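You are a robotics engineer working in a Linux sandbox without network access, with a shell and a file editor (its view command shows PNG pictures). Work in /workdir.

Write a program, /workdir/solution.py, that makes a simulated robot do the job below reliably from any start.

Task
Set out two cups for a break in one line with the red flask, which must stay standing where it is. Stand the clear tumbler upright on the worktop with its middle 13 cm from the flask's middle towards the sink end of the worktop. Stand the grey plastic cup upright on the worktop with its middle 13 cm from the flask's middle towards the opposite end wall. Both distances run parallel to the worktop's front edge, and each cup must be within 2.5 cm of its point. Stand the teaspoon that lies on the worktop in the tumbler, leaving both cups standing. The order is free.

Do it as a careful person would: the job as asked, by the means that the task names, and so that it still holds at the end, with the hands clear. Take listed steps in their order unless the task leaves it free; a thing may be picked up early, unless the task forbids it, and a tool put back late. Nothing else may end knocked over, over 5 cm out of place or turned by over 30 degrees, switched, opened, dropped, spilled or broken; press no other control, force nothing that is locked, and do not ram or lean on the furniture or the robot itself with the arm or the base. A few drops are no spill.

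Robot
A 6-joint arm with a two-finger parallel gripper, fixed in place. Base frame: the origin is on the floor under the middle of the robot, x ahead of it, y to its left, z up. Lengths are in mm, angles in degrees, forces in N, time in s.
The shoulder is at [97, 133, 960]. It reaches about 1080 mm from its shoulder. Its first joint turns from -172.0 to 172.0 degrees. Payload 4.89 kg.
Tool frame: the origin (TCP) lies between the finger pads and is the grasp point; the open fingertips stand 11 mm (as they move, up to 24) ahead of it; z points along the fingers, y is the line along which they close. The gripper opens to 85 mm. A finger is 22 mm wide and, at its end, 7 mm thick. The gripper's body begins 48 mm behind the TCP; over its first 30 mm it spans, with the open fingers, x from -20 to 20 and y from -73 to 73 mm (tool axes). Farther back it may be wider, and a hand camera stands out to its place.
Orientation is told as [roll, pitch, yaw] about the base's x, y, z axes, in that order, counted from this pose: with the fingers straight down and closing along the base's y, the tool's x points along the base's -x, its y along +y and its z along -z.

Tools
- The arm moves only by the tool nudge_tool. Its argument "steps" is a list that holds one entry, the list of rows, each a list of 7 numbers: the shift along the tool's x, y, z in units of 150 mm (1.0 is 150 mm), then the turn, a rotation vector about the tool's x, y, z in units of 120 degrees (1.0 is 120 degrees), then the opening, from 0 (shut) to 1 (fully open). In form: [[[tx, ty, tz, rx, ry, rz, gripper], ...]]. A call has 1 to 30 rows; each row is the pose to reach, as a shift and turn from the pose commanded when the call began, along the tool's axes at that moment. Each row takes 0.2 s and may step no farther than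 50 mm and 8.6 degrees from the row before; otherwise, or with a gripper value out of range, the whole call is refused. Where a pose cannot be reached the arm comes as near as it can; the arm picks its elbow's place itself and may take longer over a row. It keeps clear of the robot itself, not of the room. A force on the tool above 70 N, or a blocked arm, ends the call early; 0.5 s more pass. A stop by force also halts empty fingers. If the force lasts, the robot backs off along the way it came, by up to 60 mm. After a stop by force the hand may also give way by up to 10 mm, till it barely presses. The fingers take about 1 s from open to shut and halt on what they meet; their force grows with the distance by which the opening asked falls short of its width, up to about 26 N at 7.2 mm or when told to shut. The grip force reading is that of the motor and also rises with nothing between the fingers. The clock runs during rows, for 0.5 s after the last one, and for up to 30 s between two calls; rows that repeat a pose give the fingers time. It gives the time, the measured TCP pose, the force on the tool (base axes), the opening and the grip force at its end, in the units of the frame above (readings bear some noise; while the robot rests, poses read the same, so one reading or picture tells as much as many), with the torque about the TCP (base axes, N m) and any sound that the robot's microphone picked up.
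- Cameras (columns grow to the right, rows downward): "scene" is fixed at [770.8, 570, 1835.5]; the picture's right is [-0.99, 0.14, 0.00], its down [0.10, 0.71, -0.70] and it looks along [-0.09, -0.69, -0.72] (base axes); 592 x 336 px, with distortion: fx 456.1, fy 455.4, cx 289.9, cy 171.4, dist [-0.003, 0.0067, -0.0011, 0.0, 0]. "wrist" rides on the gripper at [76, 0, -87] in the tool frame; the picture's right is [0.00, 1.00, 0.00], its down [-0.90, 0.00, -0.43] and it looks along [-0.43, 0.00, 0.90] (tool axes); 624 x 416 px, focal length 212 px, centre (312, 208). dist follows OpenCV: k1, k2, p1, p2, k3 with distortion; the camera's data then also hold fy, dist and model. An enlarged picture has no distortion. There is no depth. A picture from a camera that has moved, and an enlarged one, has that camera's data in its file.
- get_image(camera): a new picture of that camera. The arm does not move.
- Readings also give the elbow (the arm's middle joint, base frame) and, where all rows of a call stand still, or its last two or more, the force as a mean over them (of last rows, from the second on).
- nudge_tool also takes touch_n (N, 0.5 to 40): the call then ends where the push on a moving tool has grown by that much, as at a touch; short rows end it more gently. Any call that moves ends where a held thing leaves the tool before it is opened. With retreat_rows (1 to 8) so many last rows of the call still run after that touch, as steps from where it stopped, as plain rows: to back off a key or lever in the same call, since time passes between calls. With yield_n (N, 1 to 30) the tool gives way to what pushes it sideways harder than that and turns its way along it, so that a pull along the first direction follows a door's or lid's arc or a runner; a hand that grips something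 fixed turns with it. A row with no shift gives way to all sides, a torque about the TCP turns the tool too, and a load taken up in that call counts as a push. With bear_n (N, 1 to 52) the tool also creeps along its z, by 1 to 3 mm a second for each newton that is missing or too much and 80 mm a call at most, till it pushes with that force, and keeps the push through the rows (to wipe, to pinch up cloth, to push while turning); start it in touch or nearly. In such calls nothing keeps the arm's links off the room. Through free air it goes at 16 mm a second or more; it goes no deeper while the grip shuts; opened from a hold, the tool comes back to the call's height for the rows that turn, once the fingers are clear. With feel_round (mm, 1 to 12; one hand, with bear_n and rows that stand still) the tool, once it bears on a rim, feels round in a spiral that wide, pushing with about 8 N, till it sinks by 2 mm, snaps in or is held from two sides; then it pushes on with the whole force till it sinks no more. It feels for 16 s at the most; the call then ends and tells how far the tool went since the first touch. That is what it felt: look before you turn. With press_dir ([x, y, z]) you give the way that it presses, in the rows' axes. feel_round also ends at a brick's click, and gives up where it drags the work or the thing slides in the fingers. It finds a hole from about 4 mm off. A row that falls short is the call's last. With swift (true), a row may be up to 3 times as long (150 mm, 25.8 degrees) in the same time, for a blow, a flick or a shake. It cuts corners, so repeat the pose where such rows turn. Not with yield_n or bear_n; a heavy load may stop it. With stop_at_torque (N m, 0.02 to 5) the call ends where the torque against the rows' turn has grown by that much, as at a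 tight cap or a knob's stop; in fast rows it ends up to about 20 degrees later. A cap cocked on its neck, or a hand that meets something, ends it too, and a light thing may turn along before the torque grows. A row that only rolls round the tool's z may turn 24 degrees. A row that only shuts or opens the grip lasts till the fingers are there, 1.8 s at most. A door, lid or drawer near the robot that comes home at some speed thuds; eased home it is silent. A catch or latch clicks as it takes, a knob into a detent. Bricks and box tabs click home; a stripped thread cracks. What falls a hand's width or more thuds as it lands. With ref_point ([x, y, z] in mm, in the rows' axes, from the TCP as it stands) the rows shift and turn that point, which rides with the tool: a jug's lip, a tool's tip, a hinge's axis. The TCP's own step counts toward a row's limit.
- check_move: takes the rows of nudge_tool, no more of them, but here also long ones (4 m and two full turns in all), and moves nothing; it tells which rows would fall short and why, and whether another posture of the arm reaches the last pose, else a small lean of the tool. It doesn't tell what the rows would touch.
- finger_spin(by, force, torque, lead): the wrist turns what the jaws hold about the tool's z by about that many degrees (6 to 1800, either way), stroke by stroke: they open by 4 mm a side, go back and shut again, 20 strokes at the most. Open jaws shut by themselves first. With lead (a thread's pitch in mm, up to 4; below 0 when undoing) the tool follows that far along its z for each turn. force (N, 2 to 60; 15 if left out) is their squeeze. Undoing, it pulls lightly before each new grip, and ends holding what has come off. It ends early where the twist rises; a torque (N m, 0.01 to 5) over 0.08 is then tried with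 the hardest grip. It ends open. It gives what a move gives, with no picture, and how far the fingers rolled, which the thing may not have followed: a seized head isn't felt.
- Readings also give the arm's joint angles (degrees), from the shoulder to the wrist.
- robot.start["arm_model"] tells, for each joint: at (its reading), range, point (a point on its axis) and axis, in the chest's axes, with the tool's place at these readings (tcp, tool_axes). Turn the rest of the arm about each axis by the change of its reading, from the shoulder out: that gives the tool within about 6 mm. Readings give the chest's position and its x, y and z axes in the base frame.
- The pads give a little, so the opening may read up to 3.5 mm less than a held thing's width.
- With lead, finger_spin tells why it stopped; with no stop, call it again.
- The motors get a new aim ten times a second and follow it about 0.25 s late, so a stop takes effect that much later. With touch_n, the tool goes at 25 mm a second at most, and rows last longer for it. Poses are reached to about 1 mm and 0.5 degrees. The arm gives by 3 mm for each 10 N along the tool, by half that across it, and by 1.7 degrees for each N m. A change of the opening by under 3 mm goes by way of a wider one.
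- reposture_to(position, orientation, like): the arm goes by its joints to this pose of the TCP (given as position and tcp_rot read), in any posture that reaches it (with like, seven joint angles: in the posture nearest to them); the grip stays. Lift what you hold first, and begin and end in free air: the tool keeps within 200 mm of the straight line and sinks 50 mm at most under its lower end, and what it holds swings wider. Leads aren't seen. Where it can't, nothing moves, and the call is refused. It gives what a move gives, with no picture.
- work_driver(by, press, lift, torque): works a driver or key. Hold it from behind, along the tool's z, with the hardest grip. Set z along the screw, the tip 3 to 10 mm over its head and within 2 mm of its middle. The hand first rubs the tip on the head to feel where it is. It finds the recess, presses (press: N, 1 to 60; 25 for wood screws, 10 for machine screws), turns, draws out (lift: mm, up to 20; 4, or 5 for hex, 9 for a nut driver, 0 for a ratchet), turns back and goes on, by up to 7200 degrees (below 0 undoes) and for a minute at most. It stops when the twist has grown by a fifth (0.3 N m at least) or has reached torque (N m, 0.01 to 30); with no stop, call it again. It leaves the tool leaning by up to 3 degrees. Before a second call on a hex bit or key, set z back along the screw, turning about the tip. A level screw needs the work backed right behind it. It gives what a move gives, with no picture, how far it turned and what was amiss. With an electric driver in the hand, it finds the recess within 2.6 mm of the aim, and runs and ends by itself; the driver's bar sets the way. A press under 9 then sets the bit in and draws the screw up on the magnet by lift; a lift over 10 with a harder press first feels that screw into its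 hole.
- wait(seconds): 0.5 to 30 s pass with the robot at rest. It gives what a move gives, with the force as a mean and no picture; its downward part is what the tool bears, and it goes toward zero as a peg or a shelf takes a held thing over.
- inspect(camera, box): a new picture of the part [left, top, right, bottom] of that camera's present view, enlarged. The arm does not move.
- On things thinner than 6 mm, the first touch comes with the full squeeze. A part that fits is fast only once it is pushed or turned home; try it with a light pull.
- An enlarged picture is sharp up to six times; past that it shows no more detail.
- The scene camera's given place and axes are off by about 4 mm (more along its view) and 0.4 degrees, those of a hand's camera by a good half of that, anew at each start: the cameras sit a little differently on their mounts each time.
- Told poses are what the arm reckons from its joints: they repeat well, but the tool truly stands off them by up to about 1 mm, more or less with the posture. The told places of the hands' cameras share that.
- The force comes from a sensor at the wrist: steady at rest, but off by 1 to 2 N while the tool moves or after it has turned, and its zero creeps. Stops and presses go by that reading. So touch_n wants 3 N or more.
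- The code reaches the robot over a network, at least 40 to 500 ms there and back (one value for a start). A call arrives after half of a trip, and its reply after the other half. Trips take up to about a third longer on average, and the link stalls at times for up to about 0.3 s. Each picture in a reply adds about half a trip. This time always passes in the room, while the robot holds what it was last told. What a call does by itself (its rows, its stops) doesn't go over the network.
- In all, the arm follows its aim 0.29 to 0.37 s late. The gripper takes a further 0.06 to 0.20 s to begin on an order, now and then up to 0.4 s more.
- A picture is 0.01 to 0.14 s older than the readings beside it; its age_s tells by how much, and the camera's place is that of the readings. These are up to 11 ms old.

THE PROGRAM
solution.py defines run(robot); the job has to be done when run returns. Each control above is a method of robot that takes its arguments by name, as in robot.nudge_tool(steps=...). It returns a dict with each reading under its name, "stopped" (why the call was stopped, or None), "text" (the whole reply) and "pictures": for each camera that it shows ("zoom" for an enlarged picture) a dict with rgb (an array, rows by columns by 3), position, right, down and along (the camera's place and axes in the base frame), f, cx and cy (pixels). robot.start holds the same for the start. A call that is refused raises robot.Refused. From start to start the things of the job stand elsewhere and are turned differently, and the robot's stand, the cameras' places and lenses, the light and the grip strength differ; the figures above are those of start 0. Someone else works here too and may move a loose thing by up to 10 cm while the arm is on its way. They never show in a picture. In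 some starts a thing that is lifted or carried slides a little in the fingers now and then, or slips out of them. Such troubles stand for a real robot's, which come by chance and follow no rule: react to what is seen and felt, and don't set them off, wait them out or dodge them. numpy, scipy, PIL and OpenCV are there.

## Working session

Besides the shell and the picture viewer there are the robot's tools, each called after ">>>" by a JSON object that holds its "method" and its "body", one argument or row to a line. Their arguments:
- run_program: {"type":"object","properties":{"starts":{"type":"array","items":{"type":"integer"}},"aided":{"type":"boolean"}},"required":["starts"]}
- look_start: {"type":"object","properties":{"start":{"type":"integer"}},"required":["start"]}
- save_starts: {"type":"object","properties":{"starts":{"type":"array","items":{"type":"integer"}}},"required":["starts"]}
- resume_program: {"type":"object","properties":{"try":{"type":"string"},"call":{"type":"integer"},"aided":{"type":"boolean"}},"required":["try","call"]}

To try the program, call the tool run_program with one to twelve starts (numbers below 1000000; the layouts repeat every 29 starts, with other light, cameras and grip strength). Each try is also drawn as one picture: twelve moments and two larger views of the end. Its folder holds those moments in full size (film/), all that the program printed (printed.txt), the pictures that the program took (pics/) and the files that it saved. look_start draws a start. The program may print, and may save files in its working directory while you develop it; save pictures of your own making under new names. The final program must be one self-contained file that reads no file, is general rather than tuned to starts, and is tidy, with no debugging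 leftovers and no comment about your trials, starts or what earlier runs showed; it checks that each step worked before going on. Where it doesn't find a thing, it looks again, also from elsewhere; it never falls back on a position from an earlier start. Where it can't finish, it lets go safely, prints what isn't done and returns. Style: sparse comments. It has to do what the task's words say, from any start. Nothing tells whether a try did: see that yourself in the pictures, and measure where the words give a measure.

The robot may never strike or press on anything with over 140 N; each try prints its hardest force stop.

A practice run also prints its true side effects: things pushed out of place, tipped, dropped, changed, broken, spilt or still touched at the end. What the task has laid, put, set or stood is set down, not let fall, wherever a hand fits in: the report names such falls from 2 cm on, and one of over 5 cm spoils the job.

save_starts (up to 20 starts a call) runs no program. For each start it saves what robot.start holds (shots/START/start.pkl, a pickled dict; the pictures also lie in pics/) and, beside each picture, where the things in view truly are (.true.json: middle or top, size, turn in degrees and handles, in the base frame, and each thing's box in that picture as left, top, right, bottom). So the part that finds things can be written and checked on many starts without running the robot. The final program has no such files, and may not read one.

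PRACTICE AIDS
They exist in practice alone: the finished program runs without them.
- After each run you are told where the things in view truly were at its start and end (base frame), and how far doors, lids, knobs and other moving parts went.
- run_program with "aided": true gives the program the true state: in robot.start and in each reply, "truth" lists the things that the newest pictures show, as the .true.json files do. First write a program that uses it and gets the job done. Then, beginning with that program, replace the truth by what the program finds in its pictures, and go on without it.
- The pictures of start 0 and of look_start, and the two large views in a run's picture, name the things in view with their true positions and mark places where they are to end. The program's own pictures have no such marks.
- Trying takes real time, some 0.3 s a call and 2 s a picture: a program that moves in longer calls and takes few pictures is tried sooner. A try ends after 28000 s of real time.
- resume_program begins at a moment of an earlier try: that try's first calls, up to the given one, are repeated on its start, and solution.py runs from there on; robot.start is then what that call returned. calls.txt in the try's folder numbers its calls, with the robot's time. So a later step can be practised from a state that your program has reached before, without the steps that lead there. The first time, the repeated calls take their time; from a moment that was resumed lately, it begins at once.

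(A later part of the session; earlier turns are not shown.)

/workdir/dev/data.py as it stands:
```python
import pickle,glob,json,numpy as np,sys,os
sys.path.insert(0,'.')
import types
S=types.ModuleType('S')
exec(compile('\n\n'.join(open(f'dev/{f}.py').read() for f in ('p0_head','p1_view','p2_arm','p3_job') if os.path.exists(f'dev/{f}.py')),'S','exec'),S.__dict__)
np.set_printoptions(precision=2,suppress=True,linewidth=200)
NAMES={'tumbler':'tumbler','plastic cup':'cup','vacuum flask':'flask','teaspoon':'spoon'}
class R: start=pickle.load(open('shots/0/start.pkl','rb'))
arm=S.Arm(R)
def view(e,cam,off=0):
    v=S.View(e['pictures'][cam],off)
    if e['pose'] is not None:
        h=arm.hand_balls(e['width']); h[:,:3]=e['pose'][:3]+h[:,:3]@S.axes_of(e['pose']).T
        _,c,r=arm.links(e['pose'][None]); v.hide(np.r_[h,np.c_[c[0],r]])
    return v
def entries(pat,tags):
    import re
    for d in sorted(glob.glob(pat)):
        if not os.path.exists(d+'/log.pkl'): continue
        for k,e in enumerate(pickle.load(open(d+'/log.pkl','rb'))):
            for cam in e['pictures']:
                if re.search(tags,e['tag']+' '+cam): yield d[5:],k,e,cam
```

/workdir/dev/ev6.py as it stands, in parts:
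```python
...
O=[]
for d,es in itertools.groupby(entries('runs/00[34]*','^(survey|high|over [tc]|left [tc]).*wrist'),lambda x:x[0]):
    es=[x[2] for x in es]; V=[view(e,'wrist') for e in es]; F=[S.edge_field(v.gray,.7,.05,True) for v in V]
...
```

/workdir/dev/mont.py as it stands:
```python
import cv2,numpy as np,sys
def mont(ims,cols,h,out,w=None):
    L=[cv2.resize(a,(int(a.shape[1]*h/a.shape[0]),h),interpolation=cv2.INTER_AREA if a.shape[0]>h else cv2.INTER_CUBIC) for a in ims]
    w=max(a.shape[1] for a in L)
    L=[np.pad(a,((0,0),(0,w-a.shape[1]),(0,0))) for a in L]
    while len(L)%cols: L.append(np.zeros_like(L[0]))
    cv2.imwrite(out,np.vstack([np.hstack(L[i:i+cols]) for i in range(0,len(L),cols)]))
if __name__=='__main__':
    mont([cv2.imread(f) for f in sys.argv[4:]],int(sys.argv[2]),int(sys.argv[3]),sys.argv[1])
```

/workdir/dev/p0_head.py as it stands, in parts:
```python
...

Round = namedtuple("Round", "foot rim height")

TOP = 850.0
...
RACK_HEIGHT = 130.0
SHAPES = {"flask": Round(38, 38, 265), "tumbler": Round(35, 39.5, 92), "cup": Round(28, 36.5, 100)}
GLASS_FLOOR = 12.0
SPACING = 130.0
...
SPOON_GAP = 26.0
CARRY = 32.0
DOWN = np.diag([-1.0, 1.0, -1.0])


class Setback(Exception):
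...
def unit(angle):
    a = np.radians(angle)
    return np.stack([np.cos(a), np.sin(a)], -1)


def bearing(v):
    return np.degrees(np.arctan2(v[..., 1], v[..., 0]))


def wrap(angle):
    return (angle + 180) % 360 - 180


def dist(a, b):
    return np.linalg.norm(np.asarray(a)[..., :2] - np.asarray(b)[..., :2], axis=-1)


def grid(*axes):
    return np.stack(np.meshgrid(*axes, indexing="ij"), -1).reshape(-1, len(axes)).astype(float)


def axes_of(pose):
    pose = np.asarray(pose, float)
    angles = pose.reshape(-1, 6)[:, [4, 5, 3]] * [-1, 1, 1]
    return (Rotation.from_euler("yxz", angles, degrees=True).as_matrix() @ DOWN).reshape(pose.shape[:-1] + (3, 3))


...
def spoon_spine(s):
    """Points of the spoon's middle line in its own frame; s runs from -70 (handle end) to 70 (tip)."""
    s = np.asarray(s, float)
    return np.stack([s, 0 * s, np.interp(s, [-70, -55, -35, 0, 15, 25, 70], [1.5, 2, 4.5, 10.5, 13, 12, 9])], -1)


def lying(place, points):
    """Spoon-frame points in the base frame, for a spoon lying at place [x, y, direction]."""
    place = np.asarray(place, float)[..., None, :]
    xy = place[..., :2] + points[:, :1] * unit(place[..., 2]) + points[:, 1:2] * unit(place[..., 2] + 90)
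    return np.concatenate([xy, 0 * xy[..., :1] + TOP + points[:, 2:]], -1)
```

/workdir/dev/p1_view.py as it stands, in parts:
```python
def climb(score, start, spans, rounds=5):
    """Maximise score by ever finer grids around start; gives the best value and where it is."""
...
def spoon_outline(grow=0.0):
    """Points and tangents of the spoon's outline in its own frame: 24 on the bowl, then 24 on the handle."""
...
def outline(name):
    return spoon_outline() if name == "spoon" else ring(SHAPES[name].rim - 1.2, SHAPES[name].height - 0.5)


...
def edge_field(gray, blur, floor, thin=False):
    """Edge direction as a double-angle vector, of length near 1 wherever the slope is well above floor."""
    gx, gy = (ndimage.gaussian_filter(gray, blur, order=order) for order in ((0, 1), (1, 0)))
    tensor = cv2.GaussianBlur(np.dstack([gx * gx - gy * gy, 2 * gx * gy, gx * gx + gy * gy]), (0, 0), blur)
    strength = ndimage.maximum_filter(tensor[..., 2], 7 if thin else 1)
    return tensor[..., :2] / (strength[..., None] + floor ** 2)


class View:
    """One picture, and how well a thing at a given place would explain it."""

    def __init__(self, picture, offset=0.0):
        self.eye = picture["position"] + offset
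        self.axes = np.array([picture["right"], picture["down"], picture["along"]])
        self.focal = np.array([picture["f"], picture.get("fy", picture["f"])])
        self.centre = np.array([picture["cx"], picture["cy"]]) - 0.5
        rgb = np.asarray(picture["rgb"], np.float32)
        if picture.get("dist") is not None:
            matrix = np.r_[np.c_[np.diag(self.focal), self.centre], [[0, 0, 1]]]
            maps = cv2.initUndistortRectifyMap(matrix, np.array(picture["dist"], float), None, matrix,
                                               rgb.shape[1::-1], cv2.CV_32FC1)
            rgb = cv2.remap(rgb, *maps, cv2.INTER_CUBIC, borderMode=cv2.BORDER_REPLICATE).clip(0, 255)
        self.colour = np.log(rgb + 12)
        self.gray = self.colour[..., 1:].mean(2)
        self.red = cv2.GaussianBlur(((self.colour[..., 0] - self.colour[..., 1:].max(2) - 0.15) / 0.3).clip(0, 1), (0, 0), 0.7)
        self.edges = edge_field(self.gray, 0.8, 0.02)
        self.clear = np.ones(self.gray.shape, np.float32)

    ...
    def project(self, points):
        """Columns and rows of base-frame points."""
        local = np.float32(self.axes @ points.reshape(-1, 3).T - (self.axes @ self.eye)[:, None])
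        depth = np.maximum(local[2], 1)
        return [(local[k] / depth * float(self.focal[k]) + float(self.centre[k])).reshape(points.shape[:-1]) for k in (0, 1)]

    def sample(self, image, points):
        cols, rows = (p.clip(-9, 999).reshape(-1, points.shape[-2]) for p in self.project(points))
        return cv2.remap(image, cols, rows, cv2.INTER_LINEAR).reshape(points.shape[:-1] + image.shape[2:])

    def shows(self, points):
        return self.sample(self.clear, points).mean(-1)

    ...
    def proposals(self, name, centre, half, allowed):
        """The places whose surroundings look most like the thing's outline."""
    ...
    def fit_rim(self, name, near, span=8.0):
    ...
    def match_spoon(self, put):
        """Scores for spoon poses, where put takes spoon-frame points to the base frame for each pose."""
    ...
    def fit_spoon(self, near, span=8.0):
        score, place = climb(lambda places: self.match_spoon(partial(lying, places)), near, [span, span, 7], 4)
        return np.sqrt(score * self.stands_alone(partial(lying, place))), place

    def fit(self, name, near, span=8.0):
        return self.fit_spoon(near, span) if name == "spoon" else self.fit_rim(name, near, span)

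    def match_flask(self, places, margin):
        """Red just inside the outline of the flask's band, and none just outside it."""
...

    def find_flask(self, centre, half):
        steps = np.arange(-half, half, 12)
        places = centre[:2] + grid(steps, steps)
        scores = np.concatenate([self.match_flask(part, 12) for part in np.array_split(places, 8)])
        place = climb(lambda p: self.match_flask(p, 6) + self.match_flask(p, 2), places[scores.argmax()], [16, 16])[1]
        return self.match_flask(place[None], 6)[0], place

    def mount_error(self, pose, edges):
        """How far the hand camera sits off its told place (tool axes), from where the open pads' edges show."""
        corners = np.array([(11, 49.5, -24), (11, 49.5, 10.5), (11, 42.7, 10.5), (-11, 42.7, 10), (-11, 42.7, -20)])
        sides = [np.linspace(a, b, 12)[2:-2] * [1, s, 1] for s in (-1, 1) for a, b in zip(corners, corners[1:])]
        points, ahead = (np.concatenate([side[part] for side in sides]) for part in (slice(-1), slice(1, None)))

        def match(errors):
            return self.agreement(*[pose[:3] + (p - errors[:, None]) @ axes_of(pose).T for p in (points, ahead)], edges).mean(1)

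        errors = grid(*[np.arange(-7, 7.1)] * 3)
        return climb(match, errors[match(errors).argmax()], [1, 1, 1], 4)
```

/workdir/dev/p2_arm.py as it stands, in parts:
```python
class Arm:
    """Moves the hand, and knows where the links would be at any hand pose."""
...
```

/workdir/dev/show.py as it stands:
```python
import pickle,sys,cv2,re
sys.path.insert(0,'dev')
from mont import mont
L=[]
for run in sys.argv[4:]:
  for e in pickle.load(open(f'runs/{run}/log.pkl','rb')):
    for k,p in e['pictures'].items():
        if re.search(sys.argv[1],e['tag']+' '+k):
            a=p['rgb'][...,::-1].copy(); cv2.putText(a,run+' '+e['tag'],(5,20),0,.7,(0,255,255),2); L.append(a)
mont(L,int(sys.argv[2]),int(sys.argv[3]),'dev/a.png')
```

View /workdir/start0/pics/000_scene.png

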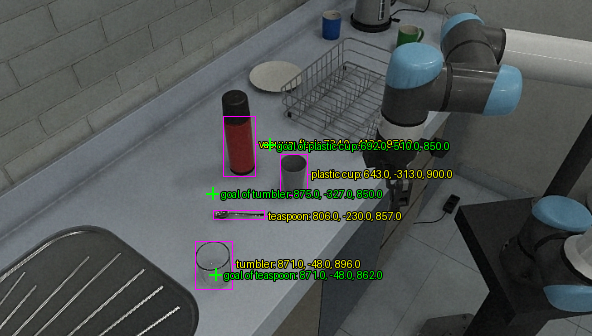

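```bash
cd /workdir; export OMP_NUM_THREADS=1 OPENBLAS_NUM_THREADS=1; cat > dev/lay.py <<'E'
from data import *
B=np.array([S.unit(45),S.unit(-45)])
for s in range(19):
    T={}
    for f in glob.glob(f'shots/{s}/pics/*.true.json'):
        for t in json.load(open(f))['things']: T[t['name']]=t
    st=pickle.load(open(f'shots/{s}/start.pkl','rb'))
    fl=B@T['vacuum flask']['centre'][:2]
    w=T.get('right worktop'); wv=B@w['top'][:2] if w else np.zeros(2)
    f=lambda n:(np.round(B@T[n]['centre'][:2]-fl).astype(int).tolist() if n in T else None)
    print(s,'fl',fl.round(),'top',(wv-fl).round(),w and w['yaw'],'T',f('tumbler'),'C',f('plastic cup'),'S',f('teaspoon'),T.get('teaspoon',{}).get('yaw',0)-45,'tcp',(B@st['position'][:2]-fl).round(),st['position'][2],'cam',(B@st['pictures']['scene']['position'][:2]-fl).round(),[n for n in T if n not in NAMES and n not in('glass','right worktop')])
print([k for k in st])
E
python dev/lay.py; python dev/show.py '^survey wrist' 3 400 004_start1 004_start2 004_start3 004_start4 004_start6 004_start7 004_start8 004_start12 004_start16
```

```text
0 fl [259. 850.] top [-429.  -12.] -135.0 T [323, -200] C [-25, -174] S [148, -117] -51.0 tcp [ 113. -500.] 1180.9 cam [ 689. -708.] []
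1 fl [419. 926.] top [-588.  -38.] -135.0 T [-42, -330] C [-416, -231] S [-250, -292] 51.0 tcp [  80. -647.] 1087.4 cam [ 658. -552.] []
2 fl [ 117. 1018.] top [-287. -130.] -135.0 T [496, -223] C [-77, -218] S [199, -321] -195.0 tcp [ -62. -422.] 1088.4 cam [ 552. -624.] ['flask cup']
3 fl [ 74. 682.] top [-344.  156.] -135.0 T [279, -4] C [-290, -163] S [251, -141] 37.0 tcp [-127. -190.] 1156.6 cam [ 664. -277.] ['flask cup']
4 fl [343. 852.] top [-563.  -14.] -135.0 T [16, -154] C [-380, -125] S [-60, -299] -187.0 tcp [-307. -356.] 1128.5 cam [ 401. -285.] []
5 fl [ 159. 1056.] top [ -159. -1056.] None T [466, -511] C [-185, -242] S [45, -476] -33.0 tcp [ 177. -608.] 1146.0 cam [1132. -536.] []
6 fl [259. 802.] top [-379. -164.] -135.0 T [223, -327] C [-23, -245] S [31, -397] -136.0 tcp [ 235. -567.] 1173.0 cam [ 975. -642.] []
7 fl [371. 800.] top [-641.   38.] -135.0 T [74, -175] C [-159, -262] S [-116, -140] 130.0 tcp [-222. -352.] 1126.0 cam [ 750. -350.] ['flask cup']
8 fl [  9. 781.] top [-229.   57.] -135.0 T [424, 25] C [-81, -161] S [226, -166] 41.0 tcp [ 328. -333.] 1158.3 cam [-473. -405.] []
9 fl [304. 772.] top [-474.   66.] -135.0 T [310, -109] C [-129, -82] S [128, -235] -83.0 tcp [ 206. -537.] 1077.9 cam [ 429. -572.] []
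10 fl [239. 884.] top [-459.  -46.] -135.0 T [172, -275] C [-261, -235] S [-124, -205] -30.0 tcp [  42. -399.] 1119.6 cam [ 826. -384.] ['flask cup']
11 fl [148. 800.] top [-148. -800.] None T [352, -49] C [-59, -155] S [125, -221] -193.0 tcp [ 309. -475.] 1117.3 cam [-678. -390.] []
12 fl [161. 783.] top [-161. -783.] None T [156, -149] C [-113, -173] S [-40, -74] -175.0 tcp [ 237. -284.] 1089.4 cam [-518. -266.] ['flask cup']
13 fl [260. 724.] top [-431.  114.] -135.0 T [287, -76] C [-42, -172] S [180, -176] -93.0 tcp [-273. -184.] 1097.1 cam [ 569. -531.] ['flask cup', 'dish rack']
14 fl [222. 932.] top [-442.  -94.] -135.0 T [259, -143] C [-18, -177] S [39, -342] 54.0 tcp [ 172. -632.] 1131.2 cam [ 620. -591.] []
15 fl [308. 959.] top [-528. -121.] -135.0 T [149, -429] C [-184, -181] S [31, -276] -17.0 tcp [-426. -414.] 1084.2 cam [ 770. -456.] ['dish rack']
16 fl [285. 804.] top [-505.   34.] -135.0 T [264, -191] C [-355, -96] S [-219, -191] 102.0 tcp [-375. -310.] 1102.1 cam [ 310. -851.] ['dish rack']
17 fl [426. 847.] top [-426. -847.] None T [120, -199] C [-448, -144] S [-264, -153] 57.0 tcp [-268. -386.] 1080.8 cam [ 319. -628.] []
18 fl [136. 673.] top [-406.  115.] -135.0 T [255, 49] C [-117, -106] S [160, -161] 127.0 tcp [-328. -204.] 1160.5 cam [ 618. -225.] ['dish rack', 'flask cup']
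['stopped', 'text', 'clock', 'position', 'tcp_rot', 'ft_force', 'moment', 'width', 'gripper_force', 'joint angles', 'elbow', 'chest position', 'chest axes', 'pictures', 'arm_model']
```

View /workdir/dev/a.png

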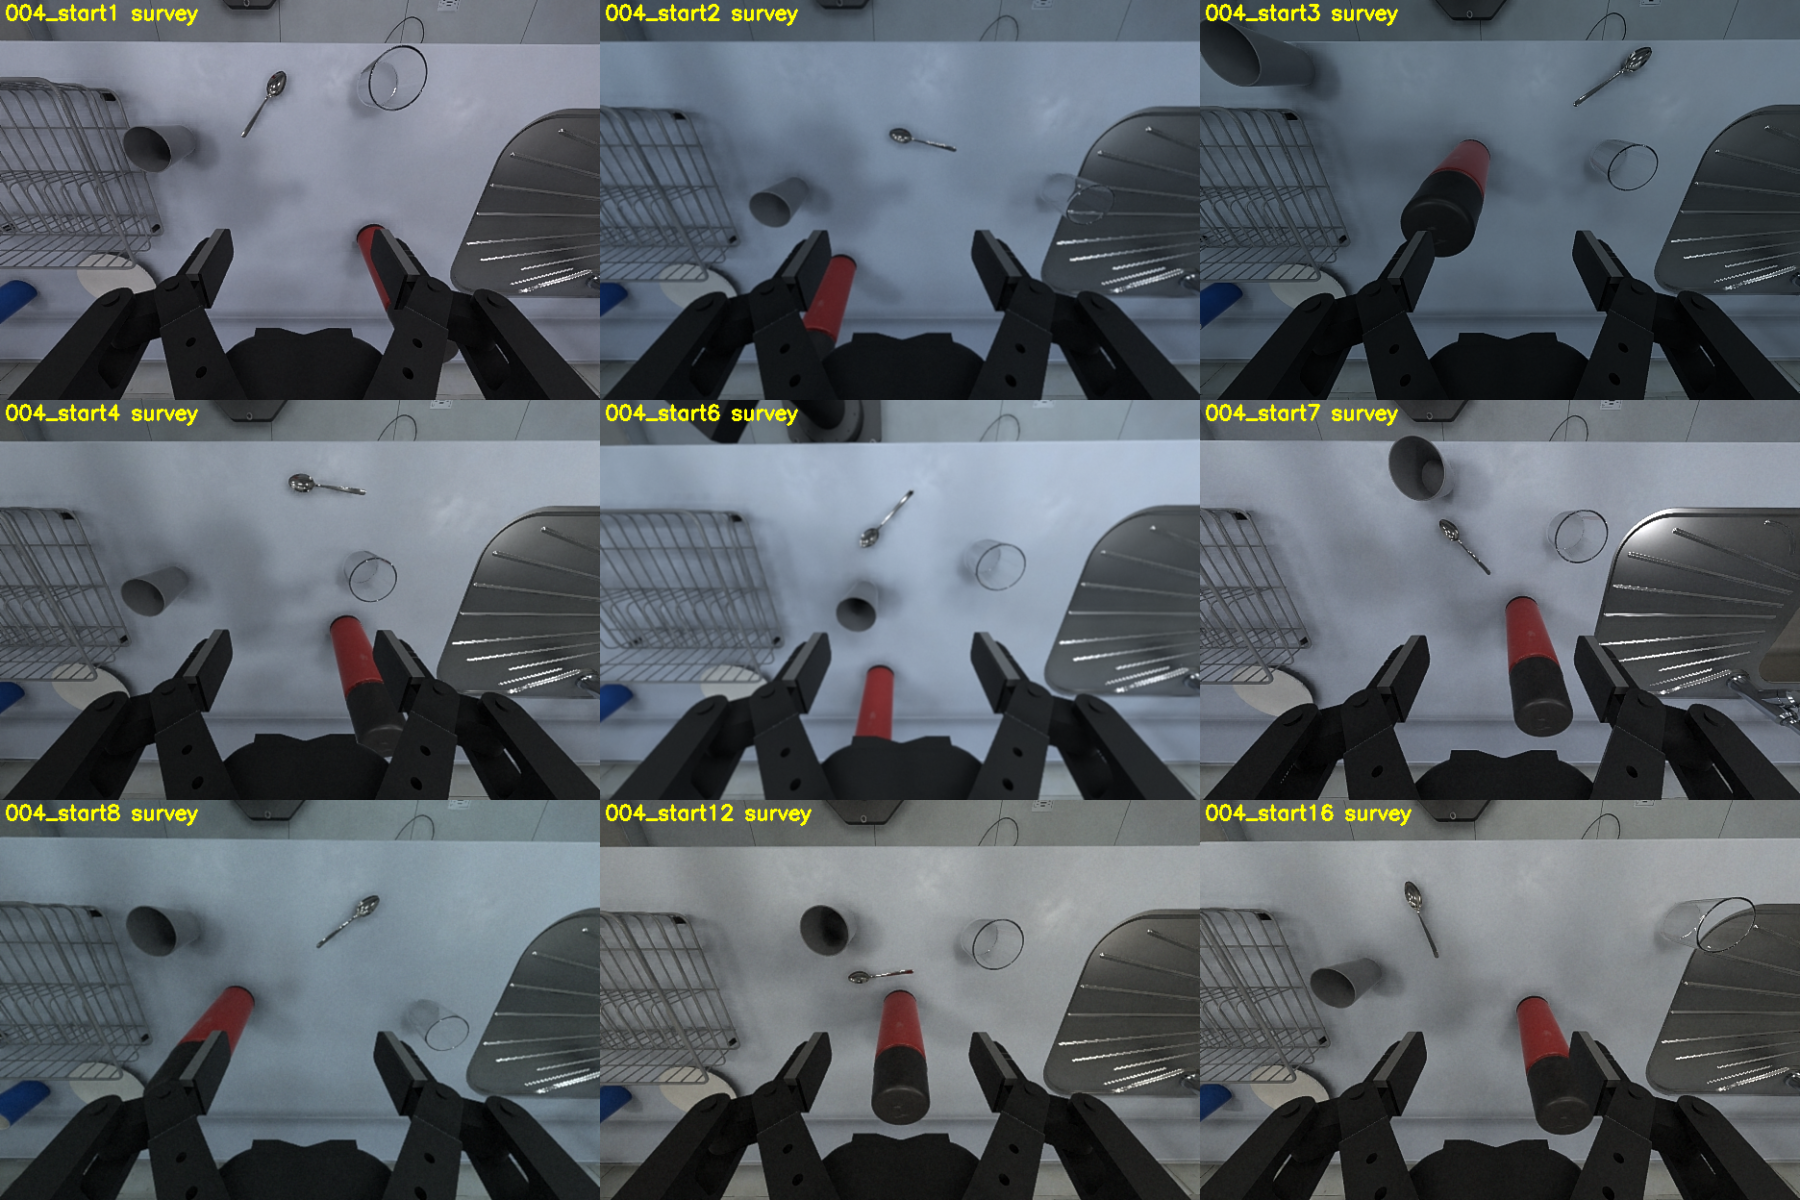

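```bash
cd /workdir; export OMP_NUM_THREADS=1 OPENBLAS_NUM_THREADS=1; cat runs/004*/trace.txt | grep -v LOOK | grep -v 'None {' | grep -v 'as much as was asked' | grep '^    ' | cut -c1-260 | head; grep -h 'LOOK end' runs/004*/trace.txt | awk 'NR%2==1' | cut -c1-260; cat runs/004_start2/printed.txt | head -20; grep -h -B3 -A3 SETBACK runs/004_start12/trace.txt | cut -c1-200 | head -12; python dev/show.py '^(lift spoon|carried spoon|left spoon|end) wrist' 4 320 004_start2 004_start3 004_start4 004_start7
```

```text
    try: _run(robot)
         ~~~~^^^^^^^
    arm.move(*pl.route(np.array([*c,TOP+330,-45,10,0]),posts)); arm.grip(OPEN); w.look('end'); w.look('end','scene')
              ~~~~~~~~^^^^^^^^^^^^^^^^^^^^^^^^^^^^^^^^^^^^^^^
    raise Setback("no clear route")
    17.9 6 None [672.6, -224.2, 960.2] [0.2, -4.8, -31.4] F [0.0, -0.1, 0.2] w 65.6 0.3 stopped in row 6: the held thing left the tool; the commanded pose is now the measured one {}
    129.2 22 4 [738.5, -351.5, 992.7] [0.0, -36.4, -66.2] F [0.0, 0.1, 1.2] w 0.0 20.5 stopped in row 22: the held thing left the tool; the commanded pose is now the measured one {}
    130.8 8 None [764.3, -340.7, 880.6] [0.1, 5.2, -98.8] F [0.2, -0.3, -0.6] w 0.0 0.0 stopped in row 4: the held thing left the tool; the commanded pose is now the measured one {}
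    173.2 18 None [711.2, -157.1, 1189.9] [0.2, -69.8, -77.5] F [-6.5, -7.8, -3.3] w 0.0 28.3 stopped in row 6: the held thing left the tool; the commanded pose is now the measured one {'heard': 'thud'}
LOOK end {'tumbler': ([763.0, -369.0, 896.0], -44.0, 0), 'cup': ([578.0, -553.0, 900.0], -179.0, 0), 'spoon': ([772.0, -377.0, 917.0], 140.0, 54), 'flask': ([670.0, -461.0, 976.0], -135.0, 0)}
LOOK end {'tumbler': ([760.0, -349.0, 896.0], -135.0, 0), 'cup': ([576.0, -532.0, 900.0], -83.0, 0), 'spoon': ([709.0, -353.0, 857.0], -62.0, 18), 'flask': ([668.0, -440.0, 976.0], -135.0, 0)}
LOOK end {'tumbler': ([787.0, -236.0, 896.0], 105.0, 0), 'cup': ([604.0, -419.0, 900.0], 52.0, 0), 'spoon': ([797.0, -244.0, 917.0], 137.0, 54), 'flask': ([696.0, -328.0, 976.0], -135.0, 0)}
LOOK end {'tumbler': ([863.0, -274.0, 896.0], -79.0, 0), 'cup': ([682.0, -462.0, 900.0], 145.0, 0), 'spoon': ([875.0, -280.0, 917.0], 147.0, 54), 'flask': ([770.0, -367.0, 976.0], -135.0, 0)}
LOOK end {'tumbler': ([895.0, -546.0, 896.0], -69.0, 0), 'cup': ([712.0, -728.0, 900.0], -91.0, 0), 'spoon': ([904.0, -555.0, 917.0], 137.0, 54), 'flask': ([803.0, -637.0, 976.0], -135.0, 0)}
LOOK end {'tumbler': ([627.0, -338.0, 896.0], 14.0, 0), 'cup': ([443.0, -523.0, 900.0], -120.0, 0), 'spoon': ([637.0, -345.0, 917.0], 142.0, 54), 'flask': ([535.0, -430.0, 976.0], -135.0, 0)}
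LOOK end {'tumbler': ([936.0, -268.0, 896.0], 63.0, 0), 'cup': ([753.0, -453.0, 900.0], -150.0, 0), 'spoon': ([946.0, -277.0, 917.0], 142.0, 54), 'flask': ([845.0, -360.0, 976.0], -135.0, 0)}
LOOK end {'tumbler': ([843.0, -291.0, 896.0], -64.0, 0), 'cup': ([658.0, -475.0, 900.0], -160.0, 0), 'spoon': ([853.0, -298.0, 917.0], 144.0, 53), 'flask': ([750.0, -384.0, 976.0], -135.0, 0)}
LOOK end {'tumbler': ([920.0, -211.0, 896.0], 76.0, 0), 'cup': ([736.0, -399.0, 900.0], 162.0, 0), 'spoon': ([756.0, -180.0, 857.0], 117.0, 18), 'flask': ([831.0, -298.0, 976.0], -134.0, 0)}
LOOK end {'tumbler': ([651.0, -455.0, 896.0], -131.0, 0), 'cup': ([466.0, -639.0, 900.0], -73.0, 0), 'spoon': ([658.0, -465.0, 917.0], 128.0, 53), 'flask': ([559.0, -546.0, 976.0], -135.0, 0)}
LOOK end {'tumbler': ([852.0, -240.0, 896.0], -30.0, 0), 'cup': ([668.0, -423.0, 900.0], 65.0, 0), 'spoon': ([864.0, -246.0, 917.0], 150.0, 53), 'flask': ([761.0, -331.0, 976.0], -135.0, 0)}
    13.0 11 6 [672.4, -223.2, 927.2] [0.2, -5.1, -31.4] F [0.0, 0.7, -0.1] w 85.3 0.1 None {}
    15.1 5 None [671.9, -223.4, 927.6] [0.2, -5.2, -31.4] F [-0.5, 0.5, 0.4] w 77.5 24.1 None {}
    17.9 6 None [672.6, -224.2, 960.2] [0.2, -4.8, -31.4] F [0.0, -0.1, 0.2] w 65.6 0.3 stopped in row 6: the held thing left the tool; the commanded pose is now the measured one {}
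SETBACK a move ended early: stopped in row 6: the held thing left the tool; the commanded pose is now the measured one
    20.2 5 None [672.6, -224.1, 960.3] [0.2, -4.8, -31.4] F [0.0, 0.1, -0.4] w 85.3 0.1 None {}
LOOK setback {'tumbler': ([673.0, -224.0, 896.0], -161.0, 0), 'cup': ([466.0, -398.0, 900.0], -54.0, 0), 'spoon': ([588.0, -416.0, 857.0], -130.0, 0), 'flask': ([668.0, -440.0, 976.0], -135.0, 0)}
    22.5 7 None [671.1, -223.8, 1008.0] [0.3, -4.9, -31.4] F [0.5, 0.2, -0.3] w 85.3 0.2 None {}
```

View /workdir/dev/a.png

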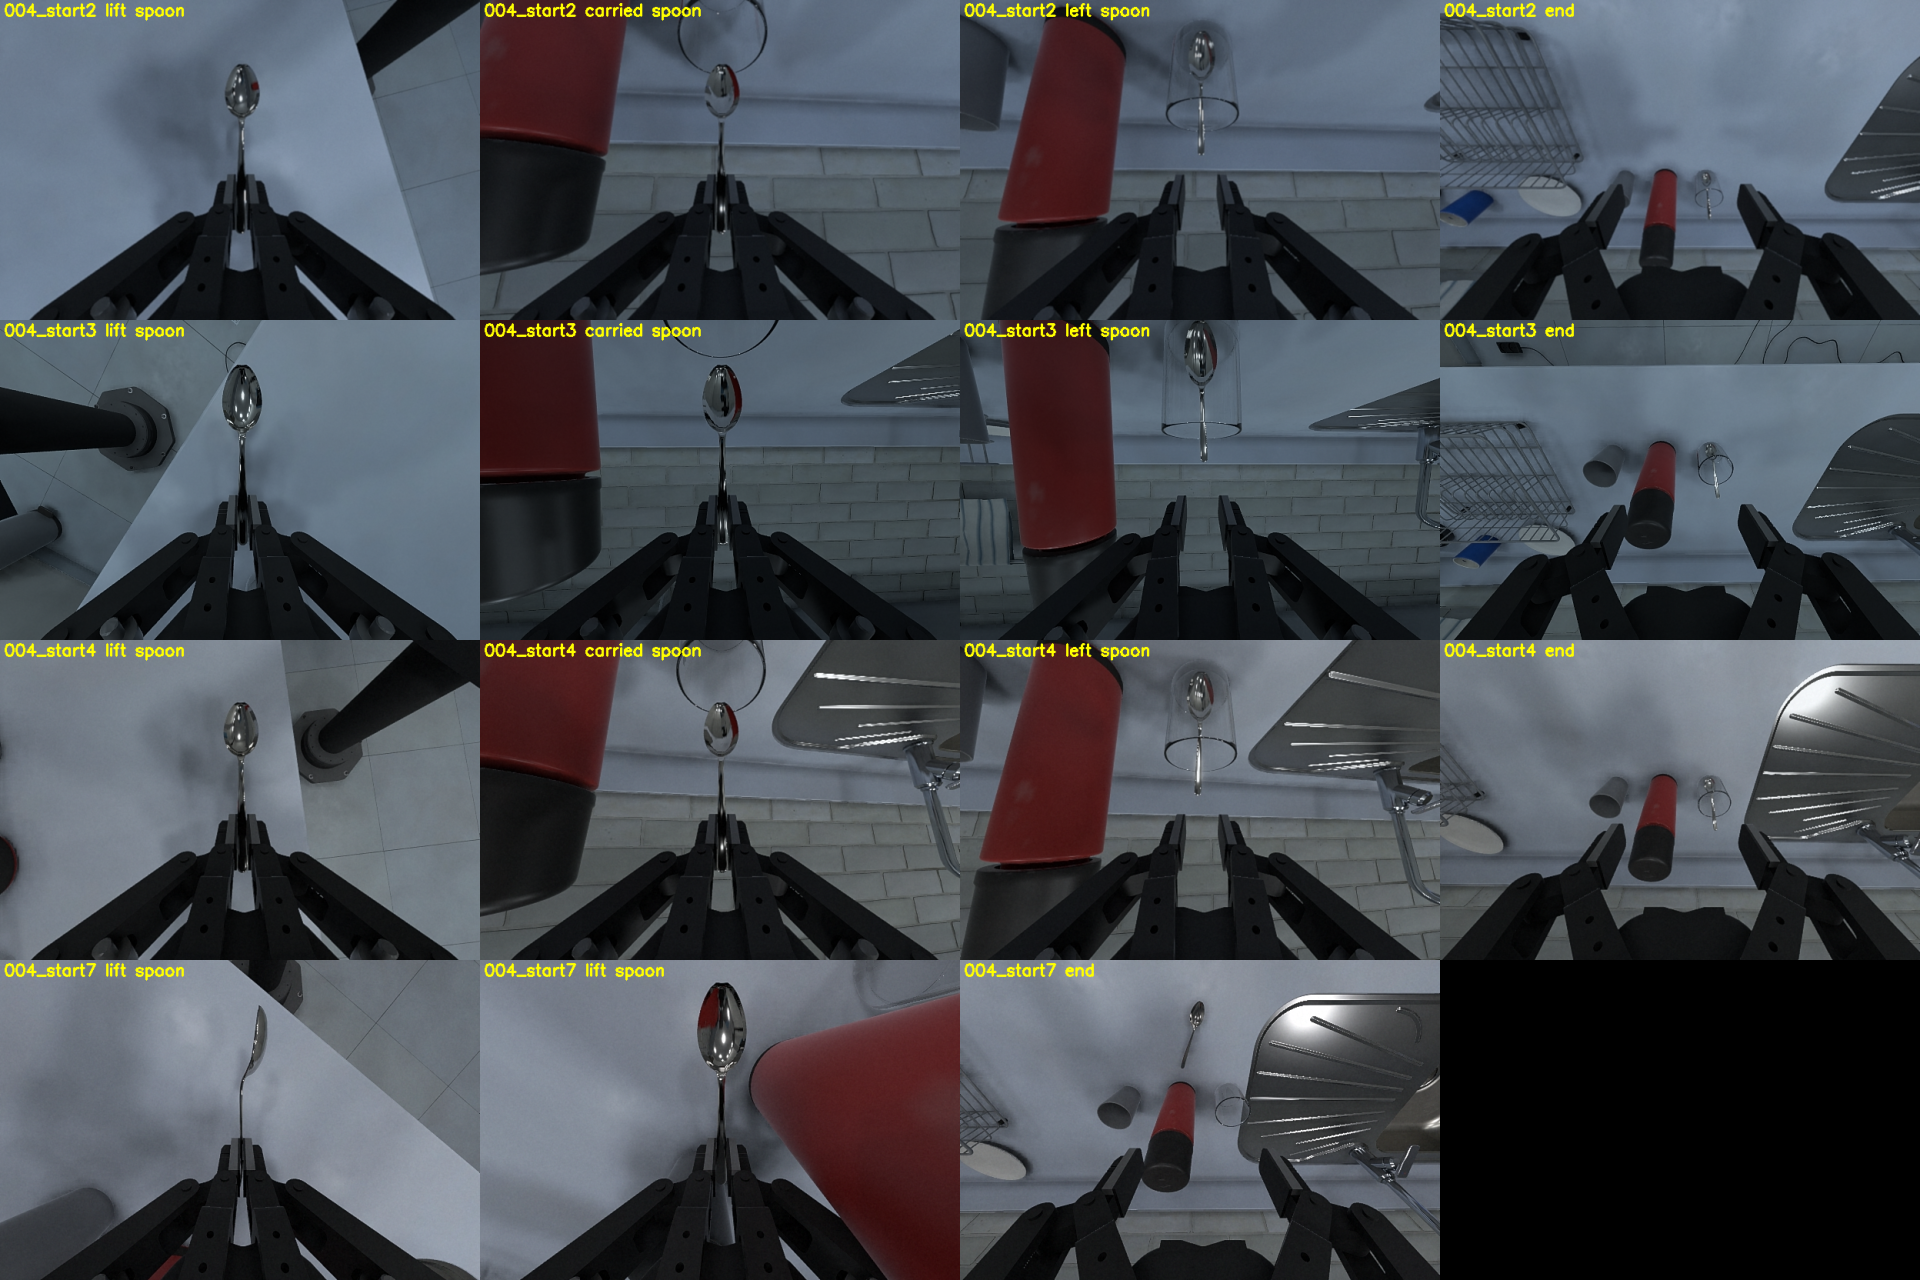

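```bash
cd /workdir; export OMP_NUM_THREADS=1 OPENBLAS_NUM_THREADS=1; mkdir -p dev/old; cp dev/p*.py dev/old/
python - <<'E'
import re
def sub(f,a,b):
    s=open(f).read(); assert s.count(a)==1,(f,a,s.count(a)); open(f,'w').write(s.replace(a,b))
f='dev/p0_head.py'
sub(f,'''Round = namedtuple("Round", "foot rim height")
''','''Round = namedtuple("Round", "rim height")
Hold = namedtuple("Hold", "name origin load")
''')
sub(f,'''SHAPES = {"flask": Round(38, 38, 265), "tumbler": Round(35, 39.5, 92), "cup": Round(28, 36.5, 100)}
''','''SHAPES = {"flask": Round(38, 265), "tumbler": Round(39.5, 92), "cup": Round(36.5, 100)}
CUPS = ("tumbler", "cup")
GOOD_MATCH = {"flask": 0.5, "tumbler": 0.58, "cup": 0.7, "spoon": 0.5}
''')
sub(f,'''CARRY = 32.0
''','''CARRY = 32.0
OVERVIEW = TOP + 330
PINCH = np.array([0, 0, 19.0])
''')
open(f,'a').write('''

def standing(place, points):
    """The same for a spoon that leans in a tumbler at place."""
    return lying(place, Rotation.from_euler("y", 54, degrees=True).apply(points - [0, 0, 7]) + [-13, 0, 67])


def pinched(grip, points):
    """Spoon-frame points in the tool frame, for a grip [station, angle from the fingers, depth]."""
    station, angle, depth = np.moveaxis(np.asarray(grip, float)[..., None, :], -1, 0)
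    x, y, z = np.moveaxis(points - spoon_spine(station), -1, 0)
    cos, sin = np.moveaxis(unit(angle), -1, 0)
    return PINCH + np.stack([x * sin + z * cos, -y, x * cos - z * sin + depth], -1)


def from_tool(pose, points):
    return pose[:3] + points @ axes_of(pose).T
''')
f='dev/p1_view.py'
sub(f,'''    def __init__(self, picture, offset=0.0):
        self.eye = picture["position"] + offset''','''    def __init__(self, picture):
        self.eye = np.array(picture["position"], float)''')
sub(f,'''(11, 49.5, 10.5), (11, 42.7, 10.5), (-11, 42.7, 10), (-11, 42.7, -20)]''','''(11, 49.5, 7.8), (11, 42.7, 7.8), (-11, 42.9, 10), (-11, 42.9, -20)]''')
sub(f,'''    def fit(self, name, near, span=8.0):
        return self.fit_spoon(near, span) if name == "spoon" else self.fit_rim(name, near, span)

''','''    def fit_standing_spoon(self, tumbler):
        def match(places):
            return self.match_spoon(partial(standing, places))

        places = [*tumbler, 0] + grid([-6, 0, 6], [-6, 0, 6], np.arange(0, 360, 4))
        return climb(match, places[match(places).argmax()], [5, 5, 5], 3)

    def fit_held_spoon(self, pose, expected):
        def match(grips):
            doubt = np.abs(grips - expected) @ [0.001, 0.001, 0.005]
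            return self.match_spoon(lambda points: from_tool(pose, pinched(grips, points))) - doubt

        grips = grid(np.arange(-66, 20, 2), expected[1] + np.arange(-46, 25, 2), [0])
        return climb(match, grips[match(grips).argmax()], [3, 3, 3], 3)

''')
sub(f,'''    def mount_error(self''','''    def fit(self, name, near):
        if name == "flask":
            return self.fit_flask(near)
        return self.fit_spoon(near) if name == "spoon" else self.fit_rim(name, near)

    def search(self, name, centre, half, allowed):
        """Scores and places of whatever might be the thing, the best first."""
        if name == "flask":
            return [self.find_flask(centre, half)]
        return sorted((self.fit(name, p) for p in self.proposals(name, centre, half, allowed)), key=lambda f: -f[0])

    def match_front(self, lines, origin):
        """Step from dark to light across lines [inward bearing, distance before origin] on the worktop."""
        inward, along = unit(lines[:, :1]), unit(lines[:, :1] + 90)
        xy = origin - lines[:, 1:, None] * inward + np.linspace(-650, 650, 40)[:, None] * along
        outer, inner = (np.dstack([xy + step * inward, 0 * xy[..., 0] + TOP]) for step in (-7, 7))
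        step = np.tanh((self.sample(self.colour, inner) - self.sample(self.colour, outer))[..., 2] / 0.2)
        return (step * (self.sample(self.clear, inner) * self.sample(self.clear, outer) > 0.99)).mean(1)

    def mount_error(self''')
sub(f,'''    def find_flask(self, centre, half):''','''    def fit_flask(self, near):
        place = climb(lambda p: self.match_flask(p, 6) + self.match_flask(p, 2), near, [16, 16])[1]
        return self.match_flask(place[None], 6)[0], place

    def find_flask(self, centre, half):''')
sub(f,'''        place = climb(lambda p: self.match_flask(p, 6) + self.match_flask(p, 2), places[scores.argmax()], [16, 16])[1]
        return self.match_flask(place[None], 6)[0], place
''','''        return self.fit_flask(places[scores.argmax()])
''')
sub(f,'''[pose[:3] + (p - errors[:, None]) @ axes_of(pose).T for p in (points, ahead)]''','''[from_tool(pose, p - errors[:, None]) for p in (points, ahead)]''')
sub('dev/data.py','v=S.View(e[\'pictures\'][cam],off)','v=S.View(e[\'pictures\'][cam]); v.eye+=off')
E
cat > dev/ev8.py <<'E'
from data import *
import time
# front edge from the start pictures
for s in range(19):
    st=pickle.load(open(f'shots/{s}/start.pkl','rb')); R.start=st; a=S.Arm(R)
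    e=dict(pictures=st['pictures'],pose=a.pose,width=85); V=[view(e,c) for c in('scene','wrist')]
    T={t['name']:t for f in glob.glob(f'shots/{s}/pics/*.true.json') for t in json.load(open(f))['things']}
    sc,fl=V[0].find_flask(a.base,1150); t=time.time()
    L=S.grid(S.bearing(fl-a.base[:2])+np.arange(-60,60),np.arange(60,620,7))
    m=sum(np.concatenate([v.match_front(l,fl) for l in np.array_split(L,4)]) for v in V); b=L[m.argmax()]
    far=(abs(L-b)>[6,60]).any(1)
    w=T.get('right worktop'); print(s,round(sc,2),S.dist(fl,T['vacuum flask']['centre']).round(),b,m.max().round(2),m[far].max().round(2),L[far][m[far].argmax()],w and round((np.array(w['top'][:2])-fl)@S.unit(-45)+b[1]),round(time.time()-t,2), (np.array([S.unit(45),S.unit(-45)])@(np.array(T['dish rack']['centre'][:2])-w['top'][:2]),T['dish rack']['size'],T['dish rack']['yaw']) if 'dish rack' in T else '')
E
python dev/ev8.py
cat > dev/ev9.py <<'E'
from data import *
import itertools
from scipy.spatial.transform import Rotation as Ro
E=[]
for d,es in itertools.groupby(entries('runs/00[34]*','wrist'),lambda x:x[0]):
    es=[x[2] for x in es]; R.start=pickle.load(open(f'shots/{d[9:]}/start.pkl','rb')); a=S.Arm(R); v0=S.View(R.start['pictures']['wrist']); F=[]; out=[]
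    for e in es[1:]:
        v=view(e,'wrist')
        if e['width']>84:
            F.append(S.edge_field(v.gray,.7,.05,True)); sc,o=v0.mount_error(a.pose,np.mean(F,0))
        v.eye+=S.axes_of(e['pose'])@o; B=np.array([S.unit(e['pose'][3]),S.unit(e['pose'][3]+90)])
        w=e['tag'].split(); tu=np.array(e['raw']['tumbler']['centre'][:2]); sp=e['raw']['spoon']
        if w[0]=='over' and w[1]!='spoon':
            tr=np.array(e['raw'][w[1]]['centre'][:2]); s,p=v.fit(w[1],tr+[3,-2]); E.append([w[1]=='cup',s,*B@(p-tr)])
        if e['tag'] in('end','mid','left spoon'):
            s,p=v.fit_standing_spoon(v.fit('tumbler',tu)[1]); out.append(f"{w[0]}{'+' if sp['tilt']>45 else '-'} {s:.2f}"+(f" {S.wrap(p[2]-sp['yaw']):.0f}" if sp['tilt']>45 else ''))
        if e['tag'] in('lift spoon','carried spoon'):
            if w[0]=='lift': ex=np.array([-36,90+e['pose'][4],0])
            s,g=v.fit_held_spoon(e['pose'],ex); c=S.from_tool(e['pose'],S.pinched(g,np.array([[0,0,7.],[1,0,7]])))
            out.append(f"\n      {w[0]} w{e['width']} {s:.2f} {g-ex} err {(c[0]-sp['centre'])@S.axes_of(e['pose'])} tilt {np.degrees(np.arcsin(c[0,2]-c[1,2])):.0f}/{sp['tilt']}"+(f" T {v.fit('tumbler',tu)[0]:.2f}/{v.shows(S.lying([*tu,0],S.outline('tumbler')[0])):.2f}" if w[0]=='carried' else ''))
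    print(d,o,'|'.join(out))
E=np.array(E)
for k in(0,1): a=E[E[:,0]==k][:,1:]; print(k,a.min(0),a.mean(0),a.std(0),a.max(0))
E
python dev/ev9.py
```

```text
0 0.9 5.0 [-45.35 368.  ] 0.94 0.45 [-38.35 368.  ] 355 0.09 
1 0.79 3.0 [-45.97 396.  ] 0.93 0.58 [-45.97 473.  ] 361 0.1 
2 0.67 11.0 [-45.1 487. ] 1.06 0.36 [-14.1 186. ] 349 0.14 
3 0.64 14.0 [-44.87 207.  ] 1.1 0.44 [ 10.13 284.  ] 364 0.1 
4 0.89 9.0 [-45.46 361.  ] 0.89 0.46 [ 25.54 494.  ] 356 0.11 
5 0.85 13.0 [-45.05 571.  ] 0.95 0.39 [-46.05 179.  ] None 0.09 
6 0.9 7.0 [-43.52 536.  ] 0.91 0.36 [-42.52 109.  ] 367 0.12 
7 0.77 4.0 [-44.81 319.  ] 1.01 0.43 [-56.81 186.  ] 355 0.1 
8 0.92 6.0 [-45.24 312.  ] 0.98 0.3 [-38.24 270.  ] 372 0.11 
9 0.85 2.0 [-45.17 291.  ] 0.66 0.63 [-45.17 375.  ] 357 0.09 
10 0.91 4.0 [-44.93 403.  ] 0.62 0.35 [ 13.07 333.  ] 353 0.11 
11 0.85 4.0 [-44.83 319.  ] 1.18 0.32 [-46.83 382.  ] None 0.09 
12 0.94 12.0 [-45.53 298.  ] 0.89 0.38 [-54.53 123.  ] None 0.1 
13 0.96 7.0 [-45.12 242.  ] 1.01 0.37 [  1.88 431.  ] 350 0.11 (array([-136.47,  -98.29]), [420.0, 320.0, 125.0], -135.0)
14 0.97 6.0 [-44.39 452.  ] 1.12 0.3 [-25.39 382.  ] 354 0.11 
15 0.9 8.0 [-45.24 473.  ] 1.09 0.38 [ 20.76 599.  ] 353 0.14 (array([-52.33, -97.58]), [420.0, 320.0, 125.0], -135.0)
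16 0.82 10.0 [-45. 326.] 0.84 0.36 [ 24. 473.] 353 0.09 (array([-178.9 ,  -98.29]), [420.0, 320.0, 125.0], -135.0)
17 0.96 15.0 [-44.79 361.  ] 0.82 0.35 [ 37.21 564.  ] None 0.1 
18 0.91 10.0 [-45.21 235.  ] 1.2 0.45 [-43.21  60.  ] 356 0.12 (array([-76.37, -97.58]), [420.0, 320.0, 125.0], -135.0)
003_start0 [ 2.02  1.15 -4.58] mid- 0.27|
      lift w8.4 0.53 [ 2.6  -1.04  1.72] err [ 0.86  0.08 -3.42] tilt 1/1|
      carried w8.4 0.71 [-0.2  -5.84 -0.16] err [ 1.27 -0.19 -1.51] tilt 87/81 T 0.60/0.89|left+ 0.48 1|end+ 0.32 -168
003_start12 [ 1.55 -1.25 -4.03] mid- 0.20|
      lift w0.0 0.16 [33.24 13.08  0.  ] err [ -2.33 -13.29 -71.07] tilt -13/0|
      lift w0.0 0.15 [39.64 19.28 -0.72] err [ -8.88 -13.37 -74.63] tilt -19/5|
      lift w0.0 0.13 [25.76 -4.24  0.  ] err [  1.43 -11.82 -66.33] tilt 4/5|end- 0.13
003_start5 [-2.75 -0.49  0.25] mid- 0.13|
      lift w8.5 0.64 [ 2.   -4.6   0.24] err [ 0.39 -0.81 -2.38] tilt 5/1|
      carried w8.5 0.55 [ 2.52 -6.48  0.52] err [ 1.59 -0.25 -1.5 ] tilt 87/81 T 0.53/0.77|left+ 0.46 0|end+ 0.32 5
004_start1 [-0.05 -0.62 -5.21] mid- 0.22|
      lift w8.3 0.79 [ 7.64  0.28 -2.72] err [-0.82  0.28 -9.05] tilt -0/0|
      carried w8.3 0.70 [ 3.   -4.    0.64] err [ 2.67 -0.09 -0.97] tilt 84/80 T 0.68/0.92|left+ 0.54 -1
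004_start11 [ 1.63 -0.63 -0.63] mid- 0.23|
      lift w0.0 0.11 [28.   -0.52  0.  ] err [-70.48 -27.07 -91.16] tilt 1/5|
      lift w8.4 0.76 [ 6.4   1.04 -0.48] err [ 0.44 -0.23 -6.29] tilt -1/4|
      carried w8.4 0.76 [ 1.4  -7.6   1.04] err [ 2.48 -0.1   1.41] tilt 88/81 T 0.63/0.90|left+ 0.54 1|end+ 0.41 4
004_start12 [ 1.53 -1.21 -4.73] mid- 0.21|
      lift w8.5 0.12 [-15.56 -20.92   0.  ] err [ 5.75 -4.37 17.55] tilt 21/2|
      carried w8.5 0.64 [ 15.4  -24.24  -0.2 ] err [  4.48   0.99 -18.83] tilt 74/108 T 0.79/1.00|left- 0.37|end- 0.11
004_start13 [ 1.21  2.47 -0.8 ] mid- 0.09|
      lift w8.4 0.73 [6.96 1.72 3.96] err [ 0.81 -0.01 -2.92] tilt -2/0|
      carried w8.0 0.78 [ 8.   -6.36  0.24] err [ 1.7   0.54 -4.55] tilt 86/84 T 0.79/0.90|left+ 0.60 0|end+ 0.27 2
004_start16 [-0.55  1.88 -1.01] mid- 0.48|
      lift w8.4 0.85 [8.   2.24 1.  ] err [-0.71  0.06 -5.51] tilt -2/0|
      carried w8.4 0.72 [ 5.92 -5.84  0.32] err [ 1.23 -0.43 -5.26] tilt 86/85 T 0.69/0.81|left+ 0.52 -0|end+ 0.34 3
004_start2 [ 0.08  0.29 -2.6 ] mid- 0.17|
      lift w8.5 0.61 [ 7.6 -1.4  0.6] err [-0.06 -0.73 -3.93] tilt 1/0|
      carried w8.5 0.55 [ 2.   -9.76  1.4 ] err [2.29 0.04 3.26] tilt 90/81 T 0.67/0.88|left+ 0.45 1|end+ 0.48 0
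004_start3 [ 1.86 -1.68 -3.74] mid- 0.02|
      lift w8.4 0.71 [ 3.36 -4.28 -1.04] err [ 0.37 -0.41 -5.2 ] tilt 4/5|
      carried w8.4 0.76 [ 2.4 -3.2  1. ] err [ 1.61  0.49 -3.04] tilt 84/85 T 0.50/0.52|left+ 0.63 1|end+ 0.33 5
004_start4 [-0.33 -1.75 -2.25] mid- 0.45|
      lift w8.4 0.62 [ 4.36 -2.28  2.36] err [ 1.24  0.43 -0.9 ] tilt 2/0|
      carried w8.4 0.67 [ 0.76 -3.24  0.  ] err [ 4.7   1.02 -1.17] tilt 83/80 T 0.62/0.85|left+ 0.43 1|end+ 0.33 -161
004_start6 [ 2.08 -0.62 -2.6 ] mid- 0.09|
      lift w8.4 0.42 [ 0.24 -6.76  0.24] err [ 4.31 -0.24  0.5 ] tilt 7/0|
      carried w8.4 0.66 [5.64 0.88 2.64] err [ 1.03  1.03 -2.79] tilt 79/80 T 0.65/0.93|left+ 0.49 1|end+ 0.28 -1
004_start7 [-0.35 -2.05  1.3 ] mid- 0.47|
      lift w2.7 0.23 [ 0.36 16.36  0.  ] err [  5.57  -2.92 -10.83] tilt -16/87|
      lift w8.4 0.57 [-2.6  -7.68 -3.84] err [ 2.83  0.43 -0.92] tilt 8/0|end- 0.14
004_start8 [-2.15 -1.12 -0.18] mid- 0.10|
      lift w8.4 0.80 [ 5.64 -0.36 -1.36] err [-1.46 -0.65 -4.56] tilt 0/0|
      carried w8.4 0.71 [ 4.76 -0.24  2.24] err [ 0.85  0.29 -1.7 ] tilt 81/81 T 0.49/0.62|left+ 0.51 2|end+ 0.24 2
004_start9 [-1.88 -0.67 -3.43] mid- 0.09|
      lift w8.4 0.80 [ 5.24 -1.76  1.48] err [ 1.42 -0.23 -2.64] tilt 2/0|
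      carried w8.4 0.63 [ 6.24 -0.52  1.48] err [ 0.54  0.55 -3.9 ] tilt 81/81 T 0.63/0.85|left+ 0.54 -0|end+ 0.32 5
0 [ 0.73 -3.9  -1.5 ] [ 0.9  -2.32 -0.08] [0.08 0.81 0.77] [ 0.97 -0.73  1.33]
1 [ 0.94 -3.48 -1.88] [ 0.96 -0.12 -0.09] [0.01 1.07 0.87] [0.97 1.47 1.9 ]
```

```bash
cd /workdir; export OMP_NUM_THREADS=1 OPENBLAS_NUM_THREADS=1; cat > dev/ev10.py <<'E'
from data import *
import cv2
from mont import mont
out=[]
for d,k,e,cam in entries('runs/004*','^(mid|end) wrist'):
    v=view(e,cam); tu=np.array(e['raw']['tumbler']['centre'][:2]); sp=e['raw']['spoon']
    ts,t=v.fit('tumbler',tu); s,p=v.fit_standing_spoon(t)
    c,r=[int(x[0]) for x in v.project(np.array([[*t,910]]))]
    im=cv2.resize(cv2.getRectSubPix(e['pictures'][cam]['rgb'][...,::-1].copy(),(101,101),(c,r)),None,fx=4,fy=4,interpolation=cv2.INTER_CUBIC)
    for x,y in zip(*v.project(S.standing(p,S.spoon_outline()[0]))): cv2.circle(im,(int((x-c+50.5)*4),int((y-r+50.5)*4)),1,(0,255,0),-1)
    cv2.putText(im,f"{d[9:]} {e['tag']} {s:.2f} T{ts:.2f}",(2,20),0,.8,(0,255,255),2); out.append(im)
mont(out,8,240,'dev/a.png')
E
python dev/ev10.py
```

```text
(no output)
```

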